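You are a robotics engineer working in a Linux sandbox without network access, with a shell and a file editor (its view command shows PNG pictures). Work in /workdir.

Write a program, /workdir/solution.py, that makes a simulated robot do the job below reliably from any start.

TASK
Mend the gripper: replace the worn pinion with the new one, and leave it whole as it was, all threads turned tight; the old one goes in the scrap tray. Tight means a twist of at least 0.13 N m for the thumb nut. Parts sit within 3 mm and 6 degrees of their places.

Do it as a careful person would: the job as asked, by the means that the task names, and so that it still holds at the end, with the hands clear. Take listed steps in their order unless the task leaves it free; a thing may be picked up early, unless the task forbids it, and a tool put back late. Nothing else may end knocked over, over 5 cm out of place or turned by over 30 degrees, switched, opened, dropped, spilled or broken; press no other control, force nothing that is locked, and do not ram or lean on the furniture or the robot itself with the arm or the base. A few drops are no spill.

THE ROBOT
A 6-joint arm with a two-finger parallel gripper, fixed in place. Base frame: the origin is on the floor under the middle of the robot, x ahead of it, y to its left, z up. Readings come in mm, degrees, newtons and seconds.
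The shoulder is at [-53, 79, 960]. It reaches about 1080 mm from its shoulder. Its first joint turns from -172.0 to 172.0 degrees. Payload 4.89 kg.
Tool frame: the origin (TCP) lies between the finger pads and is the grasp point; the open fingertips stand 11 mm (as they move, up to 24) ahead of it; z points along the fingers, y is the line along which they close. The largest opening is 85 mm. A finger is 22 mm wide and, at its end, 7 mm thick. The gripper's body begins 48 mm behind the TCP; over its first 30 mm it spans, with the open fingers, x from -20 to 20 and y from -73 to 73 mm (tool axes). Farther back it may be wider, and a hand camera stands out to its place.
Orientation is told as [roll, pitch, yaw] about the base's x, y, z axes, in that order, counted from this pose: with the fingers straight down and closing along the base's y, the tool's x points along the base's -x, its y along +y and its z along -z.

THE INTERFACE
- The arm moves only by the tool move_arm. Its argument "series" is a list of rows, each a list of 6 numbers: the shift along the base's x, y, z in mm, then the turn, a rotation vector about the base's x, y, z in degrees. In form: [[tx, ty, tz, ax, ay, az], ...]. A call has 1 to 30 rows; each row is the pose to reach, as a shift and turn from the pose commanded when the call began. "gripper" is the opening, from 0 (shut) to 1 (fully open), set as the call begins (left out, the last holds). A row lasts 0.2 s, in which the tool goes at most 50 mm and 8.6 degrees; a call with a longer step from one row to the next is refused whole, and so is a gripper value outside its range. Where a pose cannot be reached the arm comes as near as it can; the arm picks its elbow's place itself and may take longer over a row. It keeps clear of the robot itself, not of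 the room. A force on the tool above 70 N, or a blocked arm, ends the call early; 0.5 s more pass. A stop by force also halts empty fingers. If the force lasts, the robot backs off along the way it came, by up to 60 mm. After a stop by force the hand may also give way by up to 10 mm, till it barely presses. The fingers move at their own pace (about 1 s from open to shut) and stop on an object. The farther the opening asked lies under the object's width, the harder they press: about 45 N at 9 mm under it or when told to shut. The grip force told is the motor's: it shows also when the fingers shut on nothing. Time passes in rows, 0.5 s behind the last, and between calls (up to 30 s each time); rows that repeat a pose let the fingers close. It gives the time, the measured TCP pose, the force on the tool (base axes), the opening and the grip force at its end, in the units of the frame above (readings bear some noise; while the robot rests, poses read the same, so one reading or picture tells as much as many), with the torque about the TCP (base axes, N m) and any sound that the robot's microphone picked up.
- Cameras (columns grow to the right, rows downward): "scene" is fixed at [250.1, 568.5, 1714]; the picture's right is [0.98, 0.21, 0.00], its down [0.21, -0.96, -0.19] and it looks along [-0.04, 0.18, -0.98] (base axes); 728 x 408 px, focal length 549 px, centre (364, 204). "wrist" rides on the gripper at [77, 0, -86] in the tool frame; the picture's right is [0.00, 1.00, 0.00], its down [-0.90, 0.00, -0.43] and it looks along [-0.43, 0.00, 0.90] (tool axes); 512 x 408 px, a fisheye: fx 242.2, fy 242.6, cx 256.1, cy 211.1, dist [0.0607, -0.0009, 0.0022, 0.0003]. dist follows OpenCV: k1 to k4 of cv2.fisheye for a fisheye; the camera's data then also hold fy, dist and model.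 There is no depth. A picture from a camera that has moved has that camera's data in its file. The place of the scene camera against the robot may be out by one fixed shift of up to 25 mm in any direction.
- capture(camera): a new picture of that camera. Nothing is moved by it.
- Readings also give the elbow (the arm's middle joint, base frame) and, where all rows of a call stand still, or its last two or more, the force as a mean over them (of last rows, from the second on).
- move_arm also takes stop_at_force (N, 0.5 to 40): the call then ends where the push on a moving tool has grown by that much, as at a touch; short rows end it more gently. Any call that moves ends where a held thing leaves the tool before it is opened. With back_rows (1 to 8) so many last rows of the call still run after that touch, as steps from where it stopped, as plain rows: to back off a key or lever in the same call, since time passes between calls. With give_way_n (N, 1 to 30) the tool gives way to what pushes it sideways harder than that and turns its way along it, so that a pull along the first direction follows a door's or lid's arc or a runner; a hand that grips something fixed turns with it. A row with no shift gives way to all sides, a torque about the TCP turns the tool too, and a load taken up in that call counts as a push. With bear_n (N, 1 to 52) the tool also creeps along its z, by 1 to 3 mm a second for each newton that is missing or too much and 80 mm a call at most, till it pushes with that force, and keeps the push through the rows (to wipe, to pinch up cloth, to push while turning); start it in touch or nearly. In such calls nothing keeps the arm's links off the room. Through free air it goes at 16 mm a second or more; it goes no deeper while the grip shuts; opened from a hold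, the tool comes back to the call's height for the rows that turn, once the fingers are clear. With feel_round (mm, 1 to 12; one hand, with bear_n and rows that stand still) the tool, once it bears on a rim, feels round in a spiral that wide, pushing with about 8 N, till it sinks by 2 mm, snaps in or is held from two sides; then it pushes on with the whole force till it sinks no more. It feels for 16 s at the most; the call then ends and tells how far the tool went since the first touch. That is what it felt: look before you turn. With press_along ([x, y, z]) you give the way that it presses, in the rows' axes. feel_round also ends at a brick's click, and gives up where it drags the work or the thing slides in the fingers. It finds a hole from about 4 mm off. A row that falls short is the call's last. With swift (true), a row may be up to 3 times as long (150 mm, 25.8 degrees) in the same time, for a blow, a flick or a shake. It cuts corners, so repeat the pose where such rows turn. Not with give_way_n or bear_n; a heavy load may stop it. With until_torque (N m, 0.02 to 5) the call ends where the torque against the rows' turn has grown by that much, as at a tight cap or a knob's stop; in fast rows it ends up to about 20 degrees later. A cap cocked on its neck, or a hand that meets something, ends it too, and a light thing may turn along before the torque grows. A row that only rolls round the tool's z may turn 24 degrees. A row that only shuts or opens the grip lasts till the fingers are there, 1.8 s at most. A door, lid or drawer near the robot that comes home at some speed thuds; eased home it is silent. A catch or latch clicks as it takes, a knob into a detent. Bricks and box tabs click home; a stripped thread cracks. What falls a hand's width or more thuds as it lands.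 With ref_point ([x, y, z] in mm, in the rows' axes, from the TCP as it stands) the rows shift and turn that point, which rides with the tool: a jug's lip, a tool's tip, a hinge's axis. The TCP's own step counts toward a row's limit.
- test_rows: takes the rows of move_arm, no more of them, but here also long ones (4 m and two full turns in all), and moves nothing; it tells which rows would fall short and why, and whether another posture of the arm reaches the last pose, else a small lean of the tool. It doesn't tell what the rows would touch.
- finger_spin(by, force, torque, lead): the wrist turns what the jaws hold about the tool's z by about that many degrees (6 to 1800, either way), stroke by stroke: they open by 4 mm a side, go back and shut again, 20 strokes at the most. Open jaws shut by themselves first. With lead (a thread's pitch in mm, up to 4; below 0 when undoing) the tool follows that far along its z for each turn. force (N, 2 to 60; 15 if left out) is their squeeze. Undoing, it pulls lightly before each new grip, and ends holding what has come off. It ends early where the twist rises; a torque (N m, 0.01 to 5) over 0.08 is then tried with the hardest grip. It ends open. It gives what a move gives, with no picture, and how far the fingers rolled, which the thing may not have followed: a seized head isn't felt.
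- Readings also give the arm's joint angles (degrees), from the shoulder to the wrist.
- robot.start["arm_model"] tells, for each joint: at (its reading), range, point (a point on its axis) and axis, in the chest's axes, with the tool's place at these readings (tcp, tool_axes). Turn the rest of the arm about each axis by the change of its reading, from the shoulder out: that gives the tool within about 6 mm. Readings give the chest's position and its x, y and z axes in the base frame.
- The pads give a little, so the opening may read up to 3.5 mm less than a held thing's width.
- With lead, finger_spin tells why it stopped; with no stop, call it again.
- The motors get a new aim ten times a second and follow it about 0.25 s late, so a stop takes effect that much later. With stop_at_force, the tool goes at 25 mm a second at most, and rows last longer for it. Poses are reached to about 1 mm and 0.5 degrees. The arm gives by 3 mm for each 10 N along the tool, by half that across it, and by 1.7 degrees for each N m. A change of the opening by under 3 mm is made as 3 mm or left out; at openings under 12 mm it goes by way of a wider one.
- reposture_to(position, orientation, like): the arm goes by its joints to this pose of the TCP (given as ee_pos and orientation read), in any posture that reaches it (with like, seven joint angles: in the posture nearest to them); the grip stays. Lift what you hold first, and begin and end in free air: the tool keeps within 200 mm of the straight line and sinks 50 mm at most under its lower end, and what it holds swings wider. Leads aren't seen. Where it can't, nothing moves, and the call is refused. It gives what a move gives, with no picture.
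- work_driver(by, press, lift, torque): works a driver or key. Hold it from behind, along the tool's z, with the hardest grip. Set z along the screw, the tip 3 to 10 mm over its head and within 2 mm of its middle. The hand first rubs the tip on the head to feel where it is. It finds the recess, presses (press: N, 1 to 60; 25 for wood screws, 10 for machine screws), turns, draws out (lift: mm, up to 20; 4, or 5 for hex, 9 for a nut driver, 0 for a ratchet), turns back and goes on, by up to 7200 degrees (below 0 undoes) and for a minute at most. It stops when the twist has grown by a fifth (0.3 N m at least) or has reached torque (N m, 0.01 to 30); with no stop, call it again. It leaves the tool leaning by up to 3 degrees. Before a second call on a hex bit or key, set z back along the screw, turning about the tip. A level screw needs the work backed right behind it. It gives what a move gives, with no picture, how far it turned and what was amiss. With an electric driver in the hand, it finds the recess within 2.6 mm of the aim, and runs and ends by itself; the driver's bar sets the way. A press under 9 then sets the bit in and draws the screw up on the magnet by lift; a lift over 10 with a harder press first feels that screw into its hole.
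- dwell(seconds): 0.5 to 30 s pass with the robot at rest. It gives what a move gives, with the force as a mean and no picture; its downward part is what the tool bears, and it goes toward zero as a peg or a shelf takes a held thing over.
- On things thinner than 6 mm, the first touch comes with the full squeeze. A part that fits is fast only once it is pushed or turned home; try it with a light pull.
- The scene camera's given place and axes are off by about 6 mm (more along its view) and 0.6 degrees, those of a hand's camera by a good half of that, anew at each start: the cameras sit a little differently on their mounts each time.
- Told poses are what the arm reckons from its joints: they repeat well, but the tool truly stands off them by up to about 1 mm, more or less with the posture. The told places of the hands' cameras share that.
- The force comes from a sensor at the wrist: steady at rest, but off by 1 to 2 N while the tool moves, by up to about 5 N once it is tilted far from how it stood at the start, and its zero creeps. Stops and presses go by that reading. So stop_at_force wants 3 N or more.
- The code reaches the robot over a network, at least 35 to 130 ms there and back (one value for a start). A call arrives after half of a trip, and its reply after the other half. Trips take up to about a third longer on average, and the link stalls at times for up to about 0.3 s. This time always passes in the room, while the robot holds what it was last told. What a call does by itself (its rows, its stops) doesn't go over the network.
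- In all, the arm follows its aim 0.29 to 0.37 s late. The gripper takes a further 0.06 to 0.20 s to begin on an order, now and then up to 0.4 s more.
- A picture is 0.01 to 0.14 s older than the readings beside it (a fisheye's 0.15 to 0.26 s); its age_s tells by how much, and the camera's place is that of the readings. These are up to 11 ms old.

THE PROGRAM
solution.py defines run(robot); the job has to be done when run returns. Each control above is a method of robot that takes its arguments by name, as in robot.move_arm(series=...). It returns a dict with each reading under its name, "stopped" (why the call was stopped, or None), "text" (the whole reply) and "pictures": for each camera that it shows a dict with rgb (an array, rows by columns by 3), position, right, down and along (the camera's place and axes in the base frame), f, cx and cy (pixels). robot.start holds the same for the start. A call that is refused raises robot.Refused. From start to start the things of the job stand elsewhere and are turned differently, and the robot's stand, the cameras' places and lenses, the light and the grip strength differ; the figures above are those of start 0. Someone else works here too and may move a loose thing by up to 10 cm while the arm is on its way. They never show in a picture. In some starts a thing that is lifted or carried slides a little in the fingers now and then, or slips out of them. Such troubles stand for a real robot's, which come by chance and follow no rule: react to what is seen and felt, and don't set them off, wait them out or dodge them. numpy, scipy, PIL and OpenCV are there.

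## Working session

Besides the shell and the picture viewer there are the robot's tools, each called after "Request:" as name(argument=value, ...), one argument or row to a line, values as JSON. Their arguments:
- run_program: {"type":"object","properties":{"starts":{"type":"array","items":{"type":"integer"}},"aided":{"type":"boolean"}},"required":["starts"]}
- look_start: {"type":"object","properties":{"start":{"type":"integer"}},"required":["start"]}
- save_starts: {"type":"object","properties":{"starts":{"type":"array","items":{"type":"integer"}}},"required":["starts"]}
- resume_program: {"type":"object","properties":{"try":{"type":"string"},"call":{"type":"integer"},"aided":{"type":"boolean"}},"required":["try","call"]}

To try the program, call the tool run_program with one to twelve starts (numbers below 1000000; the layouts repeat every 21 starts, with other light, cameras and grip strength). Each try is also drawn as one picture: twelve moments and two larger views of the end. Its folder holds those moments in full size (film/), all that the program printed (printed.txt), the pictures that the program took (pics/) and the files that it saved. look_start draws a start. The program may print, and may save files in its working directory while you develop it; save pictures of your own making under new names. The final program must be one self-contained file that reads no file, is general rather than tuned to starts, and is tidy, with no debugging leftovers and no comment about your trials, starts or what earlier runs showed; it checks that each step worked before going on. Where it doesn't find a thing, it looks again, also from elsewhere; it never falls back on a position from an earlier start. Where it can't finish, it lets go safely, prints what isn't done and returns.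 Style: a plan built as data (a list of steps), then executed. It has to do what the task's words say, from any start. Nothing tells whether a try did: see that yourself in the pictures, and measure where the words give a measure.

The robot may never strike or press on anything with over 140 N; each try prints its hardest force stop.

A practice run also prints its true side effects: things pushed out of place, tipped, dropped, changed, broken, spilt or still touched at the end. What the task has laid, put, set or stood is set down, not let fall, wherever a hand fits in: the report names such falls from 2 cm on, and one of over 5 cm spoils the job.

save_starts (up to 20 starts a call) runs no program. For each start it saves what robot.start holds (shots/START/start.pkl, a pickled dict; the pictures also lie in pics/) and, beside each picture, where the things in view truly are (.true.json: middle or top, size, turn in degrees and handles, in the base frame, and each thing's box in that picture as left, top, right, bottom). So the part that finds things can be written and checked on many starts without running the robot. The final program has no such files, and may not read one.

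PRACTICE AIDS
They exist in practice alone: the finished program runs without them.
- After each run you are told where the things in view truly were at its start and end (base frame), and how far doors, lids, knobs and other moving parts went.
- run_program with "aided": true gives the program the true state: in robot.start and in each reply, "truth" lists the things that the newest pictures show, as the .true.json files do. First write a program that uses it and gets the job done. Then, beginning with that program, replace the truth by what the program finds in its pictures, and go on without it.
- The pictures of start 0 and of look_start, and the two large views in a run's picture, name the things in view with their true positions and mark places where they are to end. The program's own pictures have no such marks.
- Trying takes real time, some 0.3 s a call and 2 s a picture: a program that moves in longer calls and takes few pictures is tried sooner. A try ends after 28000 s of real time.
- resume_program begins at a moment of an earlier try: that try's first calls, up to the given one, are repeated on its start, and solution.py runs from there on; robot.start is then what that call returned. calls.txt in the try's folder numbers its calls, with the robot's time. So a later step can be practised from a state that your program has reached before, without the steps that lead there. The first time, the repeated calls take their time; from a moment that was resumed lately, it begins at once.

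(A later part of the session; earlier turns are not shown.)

Request:
run_program(
  starts=[4,5,6,7,9,10,11,13,14,15,16,17],
  aided=true,
)

```text
start 4: the program ran to its end; ended at 355 s after 261 calls; force stops 0; side effects: none; picture: runs/014_start4/film.png
truly, at the start (base frame, mm): new pinion middle [459.0, 509.0, 751.0], turned -75.0 degrees; gear cover middle [728.0, 502.0, 835.0], turned -45.0 degrees; thumb nut middle [673.0, 557.0, 850.0], turned -45.0 degrees; gripper finger middle [701.0, 530.0, 876.0], turned -45.0 degrees; thumb nut middle [783.0, 447.0, 850.0], turned -45.0 degrees; gripper finger middle [756.0, 475.0, 876.0], turned 135.0 degrees; scrap tray top [827.0, 248.0, 744.0], turned -45.0 degrees
truly, at the end (base frame, mm): new pinion middle [410.0, 609.0, 751.0], turned -67.0 degrees; gear cover middle [728.0, 502.0, 835.0], turned -45.0 degrees; toothed slide middle [718.0, 505.0, 835.0], turned -45.0 degrees; thumb nut middle [673.0, 557.0, 850.0], turned -45.0 degrees; gripper finger middle [701.0, 530.0, 876.0], turned -45.0 degrees; thumb nut middle [783.0, 447.0, 850.0], turned -45.0 degrees; gripper finger middle [756.0, 475.0, 876.0], turned 135.0 degrees; scrap tray top [827.0, 248.0, 744.0], turned -45.0 degrees

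start 5: the program ran to its end; ended at 329 s after 267 calls; force stops 0; side effects: none; picture: runs/014_start5/film.png
truly, at the start (base frame, mm): new pinion middle [94.0, 640.0, 751.0], turned 177.0 degrees; gear cover middle [210.0, 820.0, 835.0], turned 0.0 degrees; thumb nut middle [132.0, 820.0, 850.0], turned 0.0 degrees; gripper finger middle [171.0, 820.0, 876.0], turned 0.0 degrees; thumb nut middle [288.0, 820.0, 850.0], turned 0.0 degrees; gripper finger middle [249.0, 820.0, 876.0], turned -180.0 degrees; scrap tray top [351.0, 812.0, 744.0], turned -146.0 degrees
truly, at the end (base frame, mm): new pinion middle [-90.0, 669.0, 751.0], turned 157.0 degrees; gear cover middle [210.0, 820.0, 835.0], turned 0.0 degrees; toothed slide middle [201.0, 815.0, 835.0], turned 0.0 degrees; thumb nut middle [132.0, 820.0, 850.0], turned 0.0 degrees; gripper finger middle [171.0, 820.0, 876.0], turned 0.0 degrees; thumb nut middle [288.0, 820.0, 850.0], turned 0.0 degrees; gripper finger middle [249.0, 820.0, 876.0], turned -180.0 degrees; scrap tray top [351.0, 812.0, 744.0], turned -146.0 degrees

start 6: the program ran to its end; ended at 320 s after 255 calls; force stops 0; side effects: none; picture: runs/014_start6/film.png
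truly, at the start (base frame, mm): new pinion middle [373.0, 631.0, 751.0], turned 158.0 degrees; gear cover middle [260.0, 720.0, 835.0], turned 0.0 degrees; toothed slide middle [269.0, 725.0, 835.0], turned -180.0 degrees; thumb nut middle [182.0, 720.0, 850.0], turned 0.0 degrees; gripper finger middle [221.0, 720.0, 876.0], turned 0.0 degrees; thumb nut middle [338.0, 720.0, 850.0], turned 0.0 degrees; gripper finger middle [299.0, 720.0, 876.0], turned -180.0 degrees; scrap tray top [510.0, 610.0, 744.0], turned 0.0 degrees
truly, at the end (base frame, mm): new pinion middle [-41.0, 644.0, 751.0], turned 78.0 degrees; gear cover middle [260.0, 720.0, 835.0], turned 0.0 degrees; thumb nut middle [182.0, 720.0, 850.0], turned 0.0 degrees; gripper finger middle [221.0, 720.0, 876.0], turned 0.0 degrees; thumb nut middle [338.0, 720.0, 850.0], turned 0.0 degrees; gripper finger middle [299.0, 720.0, 876.0], turned -180.0 degrees; scrap tray top [510.0, 610.0, 744.0], turned 0.0 degrees; leaflet middle [167.0, 931.0, 873.0], turned 6.0 degrees

start 7: the program ran to its end; ended at 335 s after 258 calls; force stops 0; side effects: none; picture: runs/014_start7/film.png
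truly, at the start (base frame, mm): new pinion middle [303.0, 797.0, 751.0], turned -110.0 degrees; gear cover middle [160.0, 770.0, 835.0], turned 0.0 degrees; thumb nut middle [82.0, 770.0, 850.0], turned 0.0 degrees; gripper finger middle [121.0, 770.0, 876.0], turned 0.0 degrees; thumb nut middle [238.0, 770.0, 850.0], turned 0.0 degrees; gripper finger middle [199.0, 770.0, 876.0], turned -180.0 degrees; scrap tray top [297.0, 697.0, 744.0], turned 6.0 degrees
truly, at the end (base frame, mm): new pinion middle [-140.0, 621.0, 751.0], turned 67.0 degrees; gear cover middle [160.0, 770.0, 835.0], turned 0.0 degrees; toothed slide middle [151.0, 765.0, 835.0], turned 0.0 degrees; thumb nut middle [82.0, 770.0, 850.0], turned 0.0 degrees; gripper finger middle [121.0, 770.0, 876.0], turned 0.0 degrees; thumb nut middle [238.0, 770.0, 850.0], turned 0.0 degrees; gripper finger middle [198.0, 770.0, 876.0], turned 180.0 degrees; scrap tray top [297.0, 697.0, 744.0], turned 6.0 degrees; leaflet middle [29.0, 1021.0, 873.0], turned -7.0 degrees

start 9: the program ran to its end; ended at 333 s after 259 calls; force stops 0; side effects: none; picture: runs/014_start9/film.png
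truly, at the start (base frame, mm): new pinion middle [86.0, 651.0, 751.0], turned -63.0 degrees; gear cover middle [260.0, 720.0, 835.0], turned 0.0 degrees; toothed slide middle [269.0, 725.0, 835.0], turned -180.0 degrees; thumb nut middle [182.0, 720.0, 850.0], turned 0.0 degrees; gripper finger middle [221.0, 720.0, 876.0], turned 0.0 degrees; thumb nut middle [338.0, 720.0, 850.0], turned 0.0 degrees; gripper finger middle [299.0, 720.0, 876.0], turned -180.0 degrees; scrap tray top [510.0, 610.0, 744.0], turned 0.0 degrees
truly, at the end (base frame, mm): new pinion middle [-40.0, 570.0, 751.0], turned 23.0 degrees; gear cover middle [260.0, 720.0, 835.0], turned 0.0 degrees; toothed slide middle [251.0, 715.0, 835.0], turned 0.0 degrees; thumb nut middle [182.0, 720.0, 850.0], turned 0.0 degrees; gripper finger middle [221.0, 720.0, 876.0], turned 0.0 degrees; thumb nut middle [338.0, 720.0, 850.0], turned 0.0 degrees; gripper finger middle [299.0, 720.0, 876.0], turned -180.0 degrees; scrap tray top [510.0, 610.0, 744.0], turned 0.0 degrees

start 10: the program ran to its end; ended at 323 s after 259 calls; force stops 0; side effects: none; picture: runs/014_start10/film.png
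truly, at the start (base frame, mm): new pinion middle [26.0, 791.0, 751.0], turned 50.0 degrees; gear cover middle [160.0, 770.0, 835.0], turned 0.0 degrees; thumb nut middle [82.0, 770.0, 850.0], turned 0.0 degrees; gripper finger middle [121.0, 770.0, 876.0], turned 0.0 degrees; thumb nut middle [238.0, 770.0, 850.0], turned 0.0 degrees; gripper finger middle [199.0, 770.0, 876.0], turned -180.0 degrees; scrap tray top [334.0, 770.0, 744.0], turned -24.0 degrees
truly, at the end (base frame, mm): new pinion middle [-140.0, 621.0, 751.0], turned 66.0 degrees; gear cover middle [160.0, 770.0, 835.0], turned 0.0 degrees; toothed slide middle [151.0, 765.0, 835.0], turned 0.0 degrees; thumb nut middle [82.0, 770.0, 850.0], turned 0.0 degrees; gripper finger middle [121.0, 770.0, 876.0], turned 0.0 degrees; thumb nut middle [238.0, 770.0, 850.0], turned 0.0 degrees; gripper finger middle [199.0, 770.0, 876.0], turned -180.0 degrees; scrap tray top [334.0, 770.0, 744.0], turned -24.0 degrees

start 11: the program ran to its end; ended at 339 s after 258 calls; force stops 0; side effects: none; picture: runs/014_start11/film.png
truly, at the start (base frame, mm): new pinion middle [210.0, 642.0, 751.0], turned 28.0 degrees; gear cover middle [110.0, 820.0, 835.0], turned 0.0 degrees; toothed slide middle [101.0, 815.0, 835.0], turned 0.0 degrees; toothed slide middle [119.0, 825.0, 835.0], turned -180.0 degrees; thumb nut middle [32.0, 820.0, 850.0], turned 0.0 degrees; gripper finger middle [71.0, 820.0, 876.0], turned 0.0 degrees; thumb nut middle [188.0, 820.0, 850.0], turned 0.0 degrees; gripper finger middle [149.0, 820.0, 876.0], turned -180.0 degrees; scrap tray top [262.0, 802.0, 744.0], turned 123.0 degrees
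truly, at the end (base frame, mm): new pinion middle [-190.0, 670.0, 751.0], turned -67.0 degrees; gear cover middle [110.0, 820.0, 835.0], turned 0.0 degrees; toothed slide middle [101.0, 815.0, 835.0], turned 0.0 degrees; thumb nut middle [32.0, 820.0, 850.0], turned 0.0 degrees; gripper finger middle [71.0, 820.0, 876.0], turned 0.0 degrees; thumb nut middle [188.0, 820.0, 850.0], turned 0.0 degrees; gripper finger middle [149.0, 820.0, 876.0], turned -180.0 degrees; scrap tray top [262.0, 802.0, 744.0], turned 123.0 degrees

start 13: the program ran to its end; ended at 319 s after 260 calls; force stops 0; side effects: none; picture: runs/014_start13/film.png
truly, at the start (base frame, mm): new pinion middle [89.0, 715.0, 751.0], turned -126.0 degrees; gear cover middle [260.0, 820.0, 835.0], turned 0.0 degrees; thumb nut middle [182.0, 820.0, 850.0], turned 0.0 degrees; gripper finger middle [221.0, 820.0, 876.0], turned 0.0 degrees; thumb nut middle [338.0, 820.0, 850.0], turned 0.0 degrees; gripper finger middle [299.0, 820.0, 876.0], turned -180.0 degrees; scrap tray top [280.0, 713.0, 744.0], turned -7.0 degrees
truly, at the end (base frame, mm): new pinion middle [-41.0, 671.0, 751.0], turned 154.0 degrees; gear cover middle [260.0, 820.0, 835.0], turned 0.0 degrees; toothed slide middle [251.0, 815.0, 835.0], turned 0.0 degrees; thumb nut middle [182.0, 820.0, 850.0], turned 0.0 degrees; gripper finger middle [221.0, 820.0, 876.0], turned 0.0 degrees; thumb nut middle [338.0, 820.0, 850.0], turned 0.0 degrees; gripper finger middle [299.0, 820.0, 876.0], turned -180.0 degrees; scrap tray top [280.0, 713.0, 744.0], turned -7.0 degrees; scrap tray middle [280.0, 713.0, 752.0], turned -7.0 degrees

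start 14: the program ran to its end; ended at 305 s after 256 calls; force stops 0; side effects: none; picture: runs/014_start14/film.png
truly, at the start (base frame, mm): new pinion middle [362.0, 494.0, 751.0], turned -82.0 degrees; gear cover middle [622.0, 467.0, 835.0], turned -45.0 degrees; thumb nut middle [567.0, 522.0, 850.0], turned -45.0 degrees; gripper finger middle [595.0, 494.0, 876.0], turned -45.0 degrees; thumb nut middle [677.0, 412.0, 850.0], turned -45.0 degrees; gripper finger middle [649.0, 440.0, 876.0], turned 135.0 degrees; scrap tray top [721.0, 212.0, 744.0], turned -45.0 degrees; scrap tray middle [721.0, 212.0, 752.0], turned -45.0 degrees
truly, at the end (base frame, mm): new pinion middle [305.0, 574.0, 751.0], turned -23.0 degrees; gear cover middle [622.0, 467.0, 835.0], turned -45.0 degrees; toothed slide middle [612.0, 470.0, 835.0], turned -45.0 degrees; thumb nut middle [567.0, 522.0, 850.0], turned -45.0 degrees; gripper finger middle [595.0, 494.0, 876.0], turned -45.0 degrees; thumb nut middle [677.0, 412.0, 850.0], turned -45.0 degrees; gripper finger middle [649.0, 440.0, 876.0], turned 135.0 degrees; scrap tray top [721.0, 212.0, 744.0], turned -45.0 degrees

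start 15: the program ran to its end; ended at 316 s after 258 calls; force stops 0; side effects: none; picture: runs/014_start15/film.png
truly, at the start (base frame, mm): new pinion middle [25.0, 539.0, 751.0], turned -162.0 degrees; gear cover middle [160.0, 720.0, 835.0], turned 0.0 degrees; toothed slide middle [169.0, 725.0, 835.0], turned -180.0 degrees; thumb nut middle [82.0, 720.0, 850.0], turned 0.0 degrees; gripper finger middle [121.0, 720.0, 876.0], turned 0.0 degrees; thumb nut middle [238.0, 720.0, 850.0], turned 0.0 degrees; gripper finger middle [199.0, 720.0, 876.0], turned -180.0 degrees; scrap tray top [183.0, 589.0, 744.0], turned 16.0 degrees; scrap tray middle [183.0, 589.0, 752.0], turned 16.0 degrees
truly, at the end (base frame, mm): new pinion middle [-140.0, 570.0, 751.0], turned 113.0 degrees; gear cover middle [160.0, 720.0, 835.0], turned 0.0 degrees; toothed slide middle [151.0, 715.0, 835.0], turned 0.0 degrees; toothed slide middle [169.0, 725.0, 835.0], turned -180.0 degrees; thumb nut middle [82.0, 720.0, 850.0], turned 0.0 degrees; gripper finger middle [121.0, 720.0, 876.0], turned 0.0 degrees; thumb nut middle [238.0, 720.0, 850.0], turned 0.0 degrees; gripper finger middle [199.0, 720.0, 876.0], turned -180.0 degrees; scrap tray top [183.0, 589.0, 744.0], turned 16.0 degrees; scrap tray middle [183.0, 589.0, 752.0], turned 16.0 degrees

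start 16: the program ran to its end; ended at 348 s after 258 calls; force stops 0; side effects: none; picture: runs/014_start16/film.png
truly, at the start (base frame, mm): new pinion middle [317.0, 602.0, 751.0], turned -48.0 degrees; gear cover middle [210.0, 720.0, 835.0], turned 0.0 degrees; thumb nut middle [132.0, 720.0, 850.0], turned 0.0 degrees; gripper finger middle [171.0, 720.0, 876.0], turned 0.0 degrees; thumb nut middle [288.0, 720.0, 850.0], turned 0.0 degrees; gripper finger middle [249.0, 720.0, 876.0], turned -180.0 degrees; scrap tray top [460.0, 610.0, 744.0], turned 0.0 degrees
truly, at the end (base frame, mm): new pinion middle [-90.0, 569.0, 751.0], turned -54.0 degrees; gear cover middle [210.0, 720.0, 835.0], turned 0.0 degrees; toothed slide middle [201.0, 715.0, 835.0], turned 0.0 degrees; thumb nut middle [132.0, 720.0, 850.0], turned 0.0 degrees; gripper finger middle [171.0, 720.0, 876.0], turned 0.0 degrees; thumb nut middle [288.0, 720.0, 850.0], turned 0.0 degrees; gripper finger middle [249.0, 720.0, 876.0], turned -180.0 degrees; scrap tray top [460.0, 610.0, 744.0], turned 0.0 degrees

start 17: the program ran to its end; ended at 327 s after 258 calls; force stops 0; side effects: none; picture: runs/014_start17/film.png
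truly, at the start (base frame, mm): new pinion middle [585.0, 632.0, 751.0], turned 36.0 degrees; gear cover middle [728.0, 502.0, 835.0], turned -45.0 degrees; thumb nut middle [673.0, 557.0, 850.0], turned -45.0 degrees; gripper finger middle [701.0, 529.0, 876.0], turned -45.0 degrees; thumb nut middle [783.0, 447.0, 850.0], turned -45.0 degrees; gripper finger middle [756.0, 475.0, 876.0], turned 135.0 degrees; scrap tray top [676.0, 372.0, 744.0], turned -133.0 degrees
truly, at the end (base frame, mm): new pinion middle [410.0, 608.0, 751.0], turned 120.0 degrees; gear cover middle [728.0, 502.0, 835.0], turned -45.0 degrees; toothed slide middle [718.0, 505.0, 835.0], turned -45.0 degrees; thumb nut middle [673.0, 557.0, 850.0], turned -45.0 degrees; gripper finger middle [701.0, 529.0, 876.0], turned -45.0 degrees; thumb nut middle [783.0, 447.0, 850.0], turned -45.0 degrees; gripper finger middle [756.0, 475.0, 876.0], turned 135.0 degrees; scrap tray top [676.0, 372.0, 744.0], turned -133.0 degrees; scrap tray middle [676.0, 372.0, 752.0], turned -133.0 degrees
```

```bash
cd /workdir; for d in runs/014_*; do echo "$d held $(grep -c held $d/log.txt) $(head -1 $d/log.txt)"; grep -v held $d/log.txt | cut -c1-230; done
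```

```text
runs/014_start10 held 12 held 36.5 [-0.0, -0.0, -23.0, 50, 0, 16.0, 33.1]
  EV 1 64.9 [-39.7, 668.7, 803.9] [-1.0, 0.0, -25.0, 66, 0, 14.8, 32.8] None None
  EV 0 295.8 [-39.3, 670.0, 783.5] [-68.0, 32.0, -32.0, -26, 0, 0.0, 26.6] None None
  DROP {'name': 'new pinion', 'centre': [-71.0, 602.0, 751.0], 'size': [31.0, 32.0, 23.0], 'yaw': 64.0, 'tilt': 0, 'foot_top_z': [740.0, 763.0]}
runs/014_start11 held 12 held 36.8 [-1.0, -0.0, -24.0, -62, 0, 15.2, 32.7]
  EV 0 229.0 [-88.9, 720.1, 784.2] [-76.0, 52.0, -33.0, 113, 0, 0.0, 26.6] None None
  DROP {'name': 'new pinion', 'centre': [-141.0, 644.0, 751.0], 'size': [31.0, 32.0, 23.0], 'yaw': -157.0, 'tilt': 0, 'foot_top_z': [740.0, 763.0]}
runs/014_start13 held 12 held 34.6 [-1.0, 1.0, -23.0, 145, 0, 15.7, 42.3]
  EV 5 170.5 [-40.1, 670.1, 944.9] [1.0, 1.0, -24.0, -32, 0, 15.7, 41.5] None None
  EV 0 214.9 [59.3, 719.9, 784.2] [-30.0, 45.0, -33.0, -30, 0, 0.0, 30.9] None None
  DROP {'name': 'new pinion', 'centre': [14.0, 690.0, 751.0], 'size': [31.0, 32.0, 23.0], 'yaw': 60.0, 'tilt': 0, 'foot_top_z': [740.0, 763.0]}
  EV 5 310.3 [-40.1, 669.7, 944.5] [0.0, 1.0, -23.0, 64, 0, 15.1, 42.0] None None
runs/014_start14 held 14 held 33.6 [-0.0, -0.0, -23.0, -127, 0, 15.6, 42.7]
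  EV 7 93.0 [303.7, 573.0, 809.8] [2.0, -0.0, -24.0, -37, 0, 16.0, 42.6] None None
  EV 4 163.2 [367.7, 637.0, 944.8] [0.0, 0.0, -25.0, 70, 1, 15.2, 42.9] None None
  EV 0 185.7 [303.7, 573.9, 783.7] [51.0, -32.0, -33.0, 82, 0, 0.0, 34.6] None None
  DROP {'name': 'new pinion', 'centre': [362.0, 588.0, 751.0], 'size': [31.0, 32.0, 23.0], 'yaw': 127.0, 'tilt': 0, 'foot_top_z': [740.0, 763.0]}
  DROP {'name': 'new pinion', 'centre': [304.0, 573.0, 751.0], 'size': [31.0, 32.0, 23.0], 'yaw': -170.0, 'tilt': 0, 'foot_top_z': [740.0, 763.0]}
  DROP {'name': 'new pinion', 'centre': [425.0, 535.0, 751.0], 'size': [31.0, 32.0, 23.0], 'yaw': -121.0, 'tilt': 0, 'foot_top_z': [740.0, 763.0]}
runs/014_start15 held 14 held 35.1 [-1.0, -1.0, -23.0, 110, 0, 14.7, 42.4]
  DROP {'name': 'new pinion', 'centre': [-139.0, 568.0, 751.0], 'size': [31.0, 32.0, 23.0], 'yaw': -67.0, 'tilt': 0, 'foot_top_z': [740.0, 763.0]}
  DROP {'name': 'new pinion', 'centre': [-39.0, 620.0, 751.0], 'size': [31.0, 32.0, 23.0], 'yaw': 23.0, 'tilt': 0, 'foot_top_z': [740.0, 763.0]}
  EV 5 307.2 [-139.6, 569.9, 944.9] [0.0, -1.0, -24.0, 23, 0, 14.7, 42.7] None None
runs/014_start16 held 12 held 37.0 [-0.0, -0.0, -24.0, -138, 0, 16.1, 33.8]
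  EV 0 92.6 [-89.0, 659.0, 783.9] [64.0, 3.0, -33.0, -49, 0, 0.0, 27.3] None None
  DROP {'name': 'new pinion', 'centre': [-25.0, 662.0, 751.0], 'size': [31.0, 32.0, 23.0], 'yaw': -49.0, 'tilt': 0, 'foot_top_z': [740.0, 763.0]}
runs/014_start17 held 12 held 36.1 [0.0, -0.0, -23.0, 81, 0, 15.6, 38.7]
  EV 0 272.3 [410.3, 609.2, 783.9] [-45.0, -85.0, -33.0, -13, 0, 0.0, 28.1] None None
  DROP {'name': 'new pinion', 'centre': [438.0, 517.0, 751.0], 'size': [31.0, 32.0, 23.0], 'yaw': 32.0, 'tilt': 0, 'foot_top_z': [740.0, 763.0]}
runs/014_start4 held 13 held 37.0 [0.0, 0.0, -24.0, -119, 0, 15.2, 35.0]
  DROP {'name': 'new pinion', 'centre': [408.0, 608.0, 751.0], 'size': [31.0, 32.0, 23.0], 'yaw': 22.0, 'tilt': 0, 'foot_top_z': [740.0, 763.0]}
runs/014_start5 held 12 held 34.5 [-0.0, -0.0, -24.0, 88, 0, 16.0, 35.1]
  EV 0 86.2 [-90.0, 760.4, 783.6] [-0.0, -0.0, -25.0, 166, 1, 15.7, 35.0] None None
runs/014_start6 held 13 held 37.6 [-0.0, 1.0, -23.0, 68, 0, 14.7, 29.7]
  EV 0 220.3 [60.3, 619.8, 784.0] [32.0, 62.0, -33.0, -104, 0, 0.0, 23.9] None None
  DROP {'name': 'new pinion', 'centre': [-2.0, 652.0, 751.0], 'size': [31.0, 32.0, 23.0], 'yaw': -14.0, 'tilt': 0, 'foot_top_z': [740.0, 763.0]}
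  DROP {'name': 'new pinion', 'centre': [-41.0, 644.0, 751.0], 'size': [31.0, 32.0, 23.0], 'yaw': 78.0, 'tilt': 0, 'foot_top_z': [740.0, 763.0]}
runs/014_start7 held 15 held 38.5 [0.0, -0.0, -24.0, 68, 0, 14.7, 39.8]
  DROP {'name': 'new pinion', 'centre': [-38.0, 675.0, 751.0], 'size': [31.0, 32.0, 23.0], 'yaw': -112.0, 'tilt': 0, 'foot_top_z': [740.0, 763.0]}
  DROP {'name': 'new pinion', 'centre': [-88.0, 692.0, 751.0], 'size': [31.0, 32.0, 23.0], 'yaw': -112.0, 'tilt': 0, 'foot_top_z': [740.0, 763.0]}
  DROP {'name': 'new pinion', 'centre': [-40.0, 670.0, 751.0], 'size': [31.0, 32.0, 23.0], 'yaw': -112.0, 'tilt': 0, 'foot_top_z': [740.0, 763.0]}
runs/014_start9 held 12 held 36.9 [1.0, -0.0, -23.0, -64, 0, 15.2, 39.6]
  EV 7 47.3 [60.0, 619.7, 810.0] [0.0, 0.0, -48.0, -66, 0, 14.4, 0.0] None None
  EV 0 246.7 [-40.0, 659.7, 783.6] [-78.0, 55.0, -33.0, -163, 0, 0.0, 31.8] None None
  DROP {'name': 'new pinion', 'centre': [-118.0, 715.0, 751.0], 'size': [31.0, 32.0, 23.0], 'yaw': -163.0, 'tilt': 0, 'foot_top_z': [740.0, 763.0]}
```

```bash
cd /workdir; for d in runs/014_*; do grep -H -A1 "EV.*held" $d/log.txt | cut -c10-170; done; grep -B1 -A3 "EV 7 47.3" runs/014_start9/log.txt
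```

```text
start14/log.txt:  EV 7 233.5 [303.7, 573.0, 810.1] [0.0, -0.0, -59.0, 145, 0, 0.0, 27.8] stopped in row 2: the held thing left the tool; the commanded pose is no
start14/log.txt-  DROP {'name': 'new pinion', 'centre': [304.0, 573.0, 751.0], 'size': [31.0, 32.0, 23.0], 'yaw': -170.0, 'tilt': 0, 'foot_top_z': [740.0, 763.0]

start14/log.txt:  EV 5 252.1 [410.3, 537.5, 944.8] [9.0, -12.0, -194.0, -166, 0, 0.0, 27.9] stopped in row 3: the held thing left the tool; the commanded pose is
start14/log.txt-  DROP {'name': 'new pinion', 'centre': [425.0, 535.0, 751.0], 'size': [31.0, 32.0, 23.0], 'yaw': -121.0, 'tilt': 0, 'foot_top_z': [740.0, 763.0]
start15/log.txt:  EV 5 94.6 [-139.5, 570.2, 945.2] [-2.0, -1.0, -194.0, -157, 0, 0.0, 34.8] stopped in row 12: the held thing left the tool; the commanded pose i
start15/log.txt-  DROP {'name': 'new pinion', 'centre': [-139.0, 568.0, 751.0], 'size': [31.0, 32.0, 23.0], 'yaw': -67.0, 'tilt': 0, 'foot_top_z': [740.0, 763.0]

start15/log.txt:  EV 2 211.4 [-40.1, 619.8, 833.9] [0.0, -1.0, -83.0, -67, 0, 0.0, 28.5] stopped in row 1: the held thing left the tool; the commanded pose is no
start15/log.txt-  DROP {'name': 'new pinion', 'centre': [-39.0, 620.0, 751.0], 'size': [31.0, 32.0, 23.0], 'yaw': 23.0, 'tilt': 0, 'foot_top_z': [740.0, 763.0]}
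start4/log.txt:  EV 3 125.2 [408.7, 608.0, 880.2] [-0.0, 0.0, -128.0, -23, 0, 0.0, 28.8] stopped in row 2: the held thing left the tool; the commanded pose is no
start4/log.txt-  DROP {'name': 'new pinion', 'centre': [408.0, 608.0, 751.0], 'size': [31.0, 32.0, 23.0], 'yaw': 22.0, 'tilt': 0, 'foot_top_z': [740.0, 763.0]}
start6/log.txt:  EV 5 317.8 [-40.1, 630.9, 945.2] [6.0, 12.0, -194.0, 49, 0, 0.0, 21.7] stopped in row 4: the held thing left the tool; the commanded pose is now
start6/log.txt-  DROP {'name': 'new pinion', 'centre': [-41.0, 644.0, 751.0], 'size': [31.0, 32.0, 23.0], 'yaw': 78.0, 'tilt': 0, 'foot_top_z': [740.0, 763.0]}
start7/log.txt:  EV 5 128.3 [-40.0, 669.9, 945.0] [5.0, -2.0, -191.0, 158, 0, 0.0, 28.3] stopped in row 3: the held thing left the tool; the commanded pose is no
start7/log.txt-  DROP {'name': 'new pinion', 'centre': [-38.0, 675.0, 751.0], 'size': [31.0, 32.0, 23.0], 'yaw': -112.0, 'tilt': 0, 'foot_top_z': [740.0, 763.0]}

start7/log.txt:  EV 5 147.3 [-140.2, 709.8, 945.6] [-18.0, -52.0, -195.0, 158, 0, 0.0, 32.5] stopped in row 3: the held thing left the tool; the commanded pose i
start7/log.txt-  DROP {'name': 'new pinion', 'centre': [-88.0, 692.0, 751.0], 'size': [31.0, 32.0, 23.0], 'yaw': -112.0, 'tilt': 0, 'foot_top_z': [740.0, 763.0]}

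start7/log.txt:  EV 6 194.8 [-39.4, 670.1, 879.6] [-0.0, 1.0, -128.0, 158, 0, 0.0, 28.2] stopped in row 2: the held thing left the tool; the commanded pose is no
start7/log.txt-  DROP {'name': 'new pinion', 'centre': [-40.0, 670.0, 751.0], 'size': [31.0, 32.0, 23.0], 'yaw': -112.0, 'tilt': 0, 'foot_top_z': [740.0, 763.0]}
held 36.9 [1.0, -0.0, -23.0, -64, 0, 15.2, 39.6]
  EV 7 47.3 [60.0, 619.7, 810.0] [0.0, 0.0, -48.0, -66, 0, 14.4, 0.0] None None
held 61.0 [0.0, -0.0, -24.0, -67, 0, 14.8, 38.1]
held 87.5 [-0.0, 0.0, -24.0, 23, 0, 14.8, 39.7]
held 115.0 [1.0, -0.0, -24.0, 23, 0, 14.8, 40.0]
```

```bash
cd /workdir && ls && cat lib0.py && cat cam.py && cat vp.py && cat mk.sh
```

```text
cam.py
e1.py
e10.py
e11.py
e2.py
e3.py
e4.py
e5.py
e6.py
e7.py
e8.py
e9.py
lib0.py
mk.sh
pics
runs
shots
solution.py
start0
tmp
view.py
vp.py
import numpy as np, cv2, pickle
from scipy.spatial.transform import Rotation as Rot
R0=np.diag([-1.,1.,-1.])
def rv(v): return Rot.from_rotvec(v,degrees=True).as_matrix()
def ori2R(o): return Rot.from_euler('xyz',o,degrees=True).as_matrix()@R0
def Rz(a): return rv([0,0,a])
def Rq(q): return rv([q[4],q[5],0])@Rz(q[3])@R0
def read_q(l):
    R=ori2R(l['orientation']); z=-R[:,2]; ax=np.cross([0,0,1],z); s=np.linalg.norm(ax)
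    t=ax/s*np.degrees(np.arctan2(s,z[2])) if s>1e-9 else np.zeros(3)
    F=rv(t).T@R@R0; yaw=np.degrees(np.arctan2(F[1,0],F[0,0]))
    j=l['joint angles']; ref=j[0]-j[6]; yaw=ref+(yaw-ref+180)%360-180
    return np.array([*l['ee_pos'],yaw,t[0],t[1]])
STD=('clock','ee_pos','orientation','force:','moment','grip_width','gripper_force','joint','elbow','chest','pictures','mean force')
class Arm:
    def __init__(s,robot):
        s.r=robot; s.last=robot.start; s.sync()
    def sync(s): s.q=read_q(s.last)
    @property
    def p(s): return s.q[:3].copy()
    def show(s,tag=''):
        l=s.last
        ex=[x[:150] for x in l['text'].split('\n') if not x.startswith(STD)]
        print(tag,'t',l['clock'],read_q(l).round(1).tolist(),'F',l.get('mean force',l['force']),'M',l['moment'],'w',l['grip_width'],'gf',l['gripper_force'],'cmd',s.q[:4].round(1).tolist(),' | '.join(ex))
    def go(s,p=None,yaw=None,tilt=None,grip=None,step=45,astep=8,hold=0,**kw):
        q=s.q.copy()
        if p is not None: q[:3]=p
        if yaw is not None: q[3]=yaw
        if tilt is not None: q[4:]=tilt
        d=q-s.q
        n=int(max(1,np.ceil(np.linalg.norm(d[:3])/step),np.ceil(np.linalg.norm(d[3:])/astep)))
        qs=[s.q+d*k/n for k in range(1,n+1)]+[q]*hold
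        return s.run(qs,grip,**kw)
    def run(s,qs,grip=None,**kw):
        if grip is not None: kw['gripper']=float(grip)/85
        while qs:
            part,qs=qs[:30],qs[30:]
            Ri=Rq(s.q).T
            rows=[[float(x) for x in [*(q[:3]-s.q[:3]),*Rot.from_matrix(Rq(q)@Ri).as_rotvec(degrees=True)]] for q in part]
            s.last=s.r.move_arm(series=rows,**kw); kw.pop('gripper',None)
            if s.last['stopped'] or 'out of reach' in s.last['text'] or 'bear_n' in kw or 'give_way_n' in kw:
                s.sync(); break
            s.q=part[-1].copy()
        return s.last
    def rel(s,d,dyaw=0,**kw): return s.go(s.p+np.array(d,float),s.q[3]+dyaw,**kw)
    def grip(s,w,n=1):
        s.last=s.r.move_arm(series=[[0]*6]*n,gripper=w/85); return s.last
    def spin(s,**kw):
        s.last=s.r.finger_spin(**kw); s.sync(); return s.last
    def pic(s,name,cam='wrist'):
        r=s.r.capture(camera=cam); pc=r['pictures'][cam]
        pickle.dump(dict(pic=pc,truth=r.get('truth'),pos=s.last['ee_pos'],ori=s.last['orientation'],w=s.last['grip_width']),open(f'{name}.pkl','wb'))
        s.truth=r.get('truth')
        return pc
    def tr(s,*names):
        print('   TRUTH','; '.join(f"{t['name']} {t.get('centre',t.get('top'))} {t['size']} y{t['yaw']} t{t.get('tilt')}" for t in s.truth if any(n in t['name'] for n in names)))
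import numpy as np, cv2, pickle, json
class Cam:
    def __init__(s,pc):
        s.pc=pc; s.rgb=pc.get('rgb'); s.o=np.array(pc['position'],float)
        M=np.array([pc['right'],pc['down'],pc['along']],float)
        u,_,vt=np.linalg.svd(M); s.M=u@vt
        s.fx=pc['f']; s.fy=pc.get('fy',pc['f']); s.cx=pc['cx']; s.cy=pc['cy']
        s.k=np.array(pc['dist']) if pc.get('model')=='fisheye' else None
    def proj(s,P):
        q=(np.asarray(P,float)-s.o)@s.M.T
        if s.k is None: return np.stack([s.cx+s.fx*q[...,0]/q[...,2],s.cy+s.fy*q[...,1]/q[...,2]],-1)
        r=np.hypot(q[...,0],q[...,1])+1e-9; t=np.arctan2(r,q[...,2]); t2=t*t
        td=t*(1+t2*(s.k[0]+t2*(s.k[1]+t2*(s.k[2]+t2*s.k[3]))))
        return np.stack([s.cx+s.fx*td*q[...,0]/r,s.cy+s.fy*td*q[...,1]/r],-1)
    def ray(s,uv):
        uv=np.asarray(uv,float); x=(uv[...,0]-s.cx)/s.fx; y=(uv[...,1]-s.cy)/s.fy
        if s.k is None: d=np.stack([x,y,np.ones_like(x)],-1)
        else:
            td=np.hypot(x,y)+1e-9; t=td.copy()
            for _ in range(10):
                t2=t*t; t=td/(1+t2*(s.k[0]+t2*(s.k[1]+t2*(s.k[2]+t2*s.k[3]))))
            d=np.stack([np.sin(t)*x/td,np.sin(t)*y/td,np.cos(t)],-1)
        d=d@s.M; return d/np.linalg.norm(d,axis=-1,keepdims=True)
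    def onz(s,uv,z):
        d=s.ray(uv); return s.o+d*((z-s.o[2])/d[...,2])[...,None]
    def patch(s,c,ex,ey,w,h,res):
        u=(np.arange(int(w/res))+.5)*res-w/2; v=(np.arange(int(h/res))+.5)*res-h/2
        P=np.array(c,float)+u[None,:,None]*np.array(ex,float)+v[:,None,None]*np.array(ey,float)
        m=s.proj(P).astype(np.float32)
        return cv2.remap(s.rgb,m[...,0],m[...,1],cv2.INTER_CUBIC)
def tri(obs):
    A=np.zeros((3,3)); b=np.zeros(3)
    for c,uv in obs:
        d=c.ray(uv); P=np.eye(3)-np.outer(d,d); A+=P; b+=P@c.o
    return np.linalg.solve(A,b)
def load(f):
    if f.endswith('.pkl'): return Cam(pickle.load(open(f,'rb'))['pic'])
    pc=json.load(open(f.replace('.png','.json'))); pc['rgb']=cv2.imread(f)[...,::-1].copy(); return Cam(pc)
import sys,cv2,numpy as np,pickle
# vp.py scale cols dir names... [crop via env]
import os
sc,cols,d=float(sys.argv[1]),int(sys.argv[2]),sys.argv[3]
ims=[pickle.load(open(f'{d}/{n}.pkl','rb'))['pic']['rgb'][...,::-1] for n in sys.argv[4:]]
if 'CROP' in os.environ:
    x0,y0,x1,y1=map(int,os.environ['CROP'].split(',')); ims=[i[y0:y1,x0:x1] for i in ims]
g=float(os.environ.get('G',1))
ims=[(255*(i/255.)**g).astype(np.uint8) for i in ims]
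ims=[cv2.resize(i,None,fx=sc,fy=sc,interpolation=cv2.INTER_CUBIC if sc>1 else cv2.INTER_AREA) for i in ims]
while len(ims)%cols: ims.append(ims[0]*0)
cv2.imwrite('tmp/v.png',np.vstack([np.hstack(ims[j:j+cols]) for j in range(0,len(ims),cols)]))
#!/bin/bash
cat lib0.py $1 > solution.py
```

```bash
cd /workdir && ls runs shots shots/0 shots/0/pics runs/014_start4 | head -150; cat e10.py
```

```text
runs:
002_start1
003_start0
004_start0
005_start0
006_start0
007_start0
008_start0
009_start0
010_start0
011_start0
012_start0
013_start0
013_start1
013_start12
013_start2
013_start3
013_start4
013_start5
013_start8
014_start10
014_start11
014_start13
014_start14
014_start15
014_start16
014_start17
014_start4
014_start5
014_start6
014_start7
014_start9

runs/014_start4:
001hi.pkl
002hi.pkl
003hi.pkl
004cal.pkl
005cal.pkl
006cal.pkl
007cal.pkl
008over.pkl
009pre.pkl
010held.pkl
011carry.pkl
012over.pkl
013pre.pkl
014held.pkl
015carry.pkl
016over.pkl
017pre.pkl
018held.pkl
019carry.pkl
020over.pkl
021pre.pkl
022held.pkl
023slid.pkl
024drop.pkl
025over.pkl
026pre.pkl
027held.pkl
028carry.pkl
029over.pkl
030pre.pkl
031held.pkl
032carry.pkl
033over.pkl
034pre.pkl
035held.pkl
036carry.pkl
037over.pkl
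038pre.pkl
039held.pkl
040carry.pkl
041over.pkl
042pre.pkl
043held.pkl
044carry.pkl
045over.pkl
046pre.pkl
047held.pkl
048carry.pkl
049over.pkl
050pre.pkl
051held.pkl
052carry.pkl
053over.pkl
054pre.pkl
055held.pkl
056carry.pkl
calls.txt
film
film.png
log.txt
pics
printed.txt
solution.py

shots:
0
1
10
11
12
13
14
15
16
17
18
19
2
3
4
5
6
7
8
9

shots/0:
pics
start.pkl

shots/0/pics:
000_scene.json
000_scene.png
000_scene.true.json
000_wrist.json
000_wrist.png
000_wrist.true.json
def near(a,name,p):
    c=[t for t in a.truth if t['name']==name and 'centre' in t]
    if not c: return None
    t=min(c,key=lambda t:np.linalg.norm(np.array(t['centre'])[:len(p)]-p)); return t
def j1(p):
    return np.degrees(np.arctan2(p[1],p[0]-60)-np.arcsin(134/np.hypot(p[0]-60,p[1])))
def lean(p):
    r=np.hypot(p[0]-60,p[1]); 
    for t in range(0,30):
        s,c=np.sin(np.radians(t)),np.cos(np.radians(t))
        if np.hypot(np.sqrt(r*r-134**2)-242*s-100*c,p[2]+242*c-100*s-960)<808: break
    a=np.radians(j1(p)); return (t*np.sin(a),-t*np.cos(a))
def run(robot):
    a=Arm(robot); a.truth=robot.start['truth']; cnt=[0]
    def pic(tag):
        cnt[0]+=1; a.pic(f'{cnt[0]:03d}{tag}')
    def go(p,yaw=None,**kw): return a.go(p,yaw,lean(p),**kw)
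    cov=near(a,'gear cover',[0,0]); S=np.array([*cov['centre'][:2],0]); phi=cov['yaw']
    def W(x,y,z): return S+Rz(phi)@[x,y,z]
    def view(c,yaw,tag):
        go(c+Rz(yaw)@[77,0,-86],yaw,hold=2); pic(tag)
    view(W(0,-200,1150),phi+90,'hi')
    view(W(220,-150,1120),phi+90,'hi')
    view(W(-220,-150,1120),phi+90,'hi')
    view(W(-40,-10,1025),phi,'cal')
    view(W(0,15,1025),phi-50,'cal')
    view(W(0,-50,1025),phi+90,'cal')
    view(W(40,-10,1025),phi+180,'cal')
    def rel(name):
        t=near(a,name,np.array(a.last['ee_pos']))
        if t is None: return None
        q=read_q(a.last); d=Rz(-q[3])@(np.array(t['centre'])-q[:3])
        return [*d.round(0).tolist(),round((t['yaw']-q[3]+180)%360-180),t['tilt'],a.last['grip_width']]
    def carry(name,p,yaw,zg,to,zt,w):
        go([p[0],p[1],945],yaw,grip=w); 
        if zg<800: go([p[0],p[1],zg+70],hold=2); pic('pre')
        go([p[0],p[1],zg+30]); go([p[0],p[1],zg],stop_at_force=8,step=5); a.grip(0); pic('held'); print(name,'held',a.last['clock'],rel(name))
        for k,(pp,yy) in enumerate([([p[0],p[1],zg+20],yaw),([p[0],p[1],945],yaw),([to[0],to[1],945],phi+90),([to[0],to[1],zt+10],phi+90)]):
            go(pp,yy,hold=1)
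            if a.last['stopped'] or 'heard' in a.last['text']: a.show('   ev')
            if k in (1,3) or a.last['stopped']: pic('carry'); print('    ',k,rel(name))
            if a.last['stopped'] or a.last['grip_width']<5:
                go([a.p[0],a.p[1],945],grip=50,hold=4); pic('drop'); a.tr(name); return False
        go([to[0],to[1],zt-8],stop_at_force=4,step=2); a.grip(w); go([to[0],to[1],zt+70],hold=2); pic('left'); go([to[0],to[1],945]); return True
    spots=[W(-200,-40,0),W(-300,-60,0),W(-330,-160,0),W(-100,-110,0)]
    where=[]
    for sx,sp in ((-39,spots[0]),(39,spots[1])):
        ok=carry('gripper finger',W(sx,0,0),phi,872,sp,769,40)
        if ok: where.append(sp)
    for k in range(5):
        if not where: break
        p=where.pop(0); go([p[0],p[1],945],phi+90,hold=2); pic('over')
        t=near(a,'gripper finger',p[:2])
        if t is None or t['tilt']>5: continue
        free=[s for s in spots[:3] if all(np.linalg.norm(s[:2]-np.array(u['centre'][:2]))>70 for u in a.truth if 'centre' in u)]
        to=free[0] if free else t['centre']
        y=phi+90+(t['yaw']-phi)%180-90
        if carry('gripper finger',t['centre'],y,769,to,769,40): where.append(to)
```

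View /workdir/start0/pics/000_scene.png

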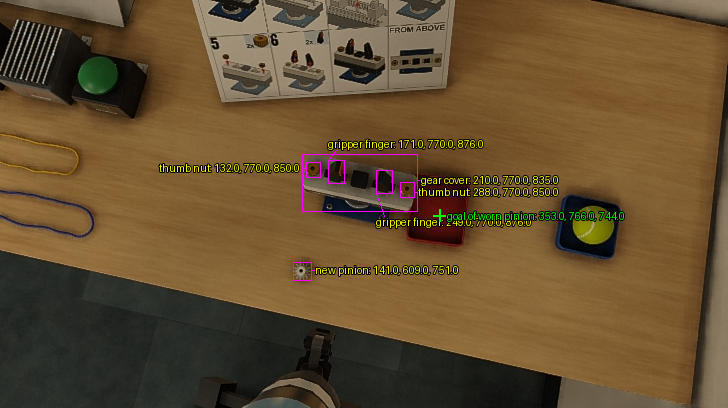

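View /workdir/start0/pics/000_wrist.png

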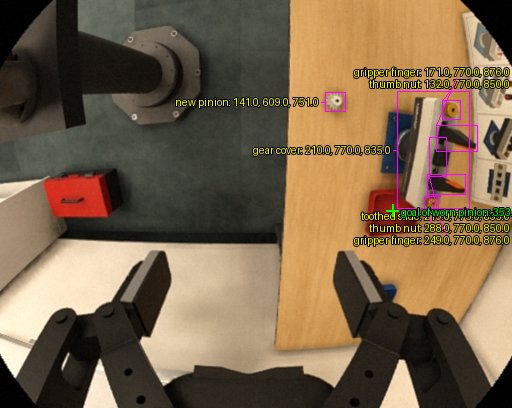

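```bash
cd /workdir && python3 -c "
import cv2,numpy as np
ims=[cv2.resize(cv2.imread(f'shots/{i}/pics/000_scene.png'),None,fx=.62,fy=.62,interpolation=cv2.INTER_AREA) for i in range(20)]
for i,m in enumerate(ims): cv2.putText(m,str(i),(5,20),0,.7,(0,255,255),2)
cv2.imwrite('tmp/a.png',np.vstack([np.hstack(ims[j:j+4]) for j in range(0,20,4)]))
"; python3 vp.py 1 4 runs/014_start5 001hi 002hi 003hi 004cal 005cal 006cal 007cal 008over; cat shots/0/pics/000_scene.true.json | head -50
```

```text
{"time_s": 0.0, "things": [{"name": "new pinion", "centre": [141.0, 609.0, 751.0], "size": [31.0, 32.0, 23.0], "yaw": 129.0, "tilt": 0, "foot_top_z": [740.0, 763.0], "box": [293, 262, 311, 280]}, {"name": "gear cover", "centre": [210.0, 770.0, 835.0], "size": [184.0, 56.0, 41.0], "yaw": 0.0, "tilt": 0, "foot_top_z": [815.0, 856.0], "box": [302, 154, 417, 211]}, {"name": "toothed slide", "centre": [219.0, 775.0, 835.0], "size": [80.0, 32.0, 40.0], "yaw": -180.0, "tilt": 0, "foot_top_z": [815.0, 855.0]}, {"name": "thumb nut", "centre": [132.0, 770.0, 850.0], "size": [22.0, 22.0, 15.0], "yaw": 0.0, "tilt": 0, "foot_top_z": [843.0, 858.0], "box": [306, 162, 320, 177]}, {"name": "gripper finger", "centre": [171.0, 770.0, 876.0], "size": [22.0, 22.0, 66.0], "yaw": 0.0, "tilt": 0, "foot_top_z": [843.0, 909.0], "box": [328, 160, 344, 183]}, {"name": "thumb nut", "centre": [288.0, 770.0, 850.0], "size": [22.0, 22.0, 15.0], "yaw": 0.0, "tilt": 0, "foot_top_z": [843.0, 858.0], "box": [400, 182, 414, 197]}, {"name": "gripper finger", "centre": [249.0, 770.0, 876.0], "size": [22.0, 22.0, 66.0], "yaw": -180.0, "tilt": 0, "foot_top_z": [843.0, 909.0], "box": [376, 170, 392, 193]}, {"name": "scrap tray", "top": [353.0, 766.0, 744.0], "size": [108.0, 88.0], "yaw": 94.0}]}
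```

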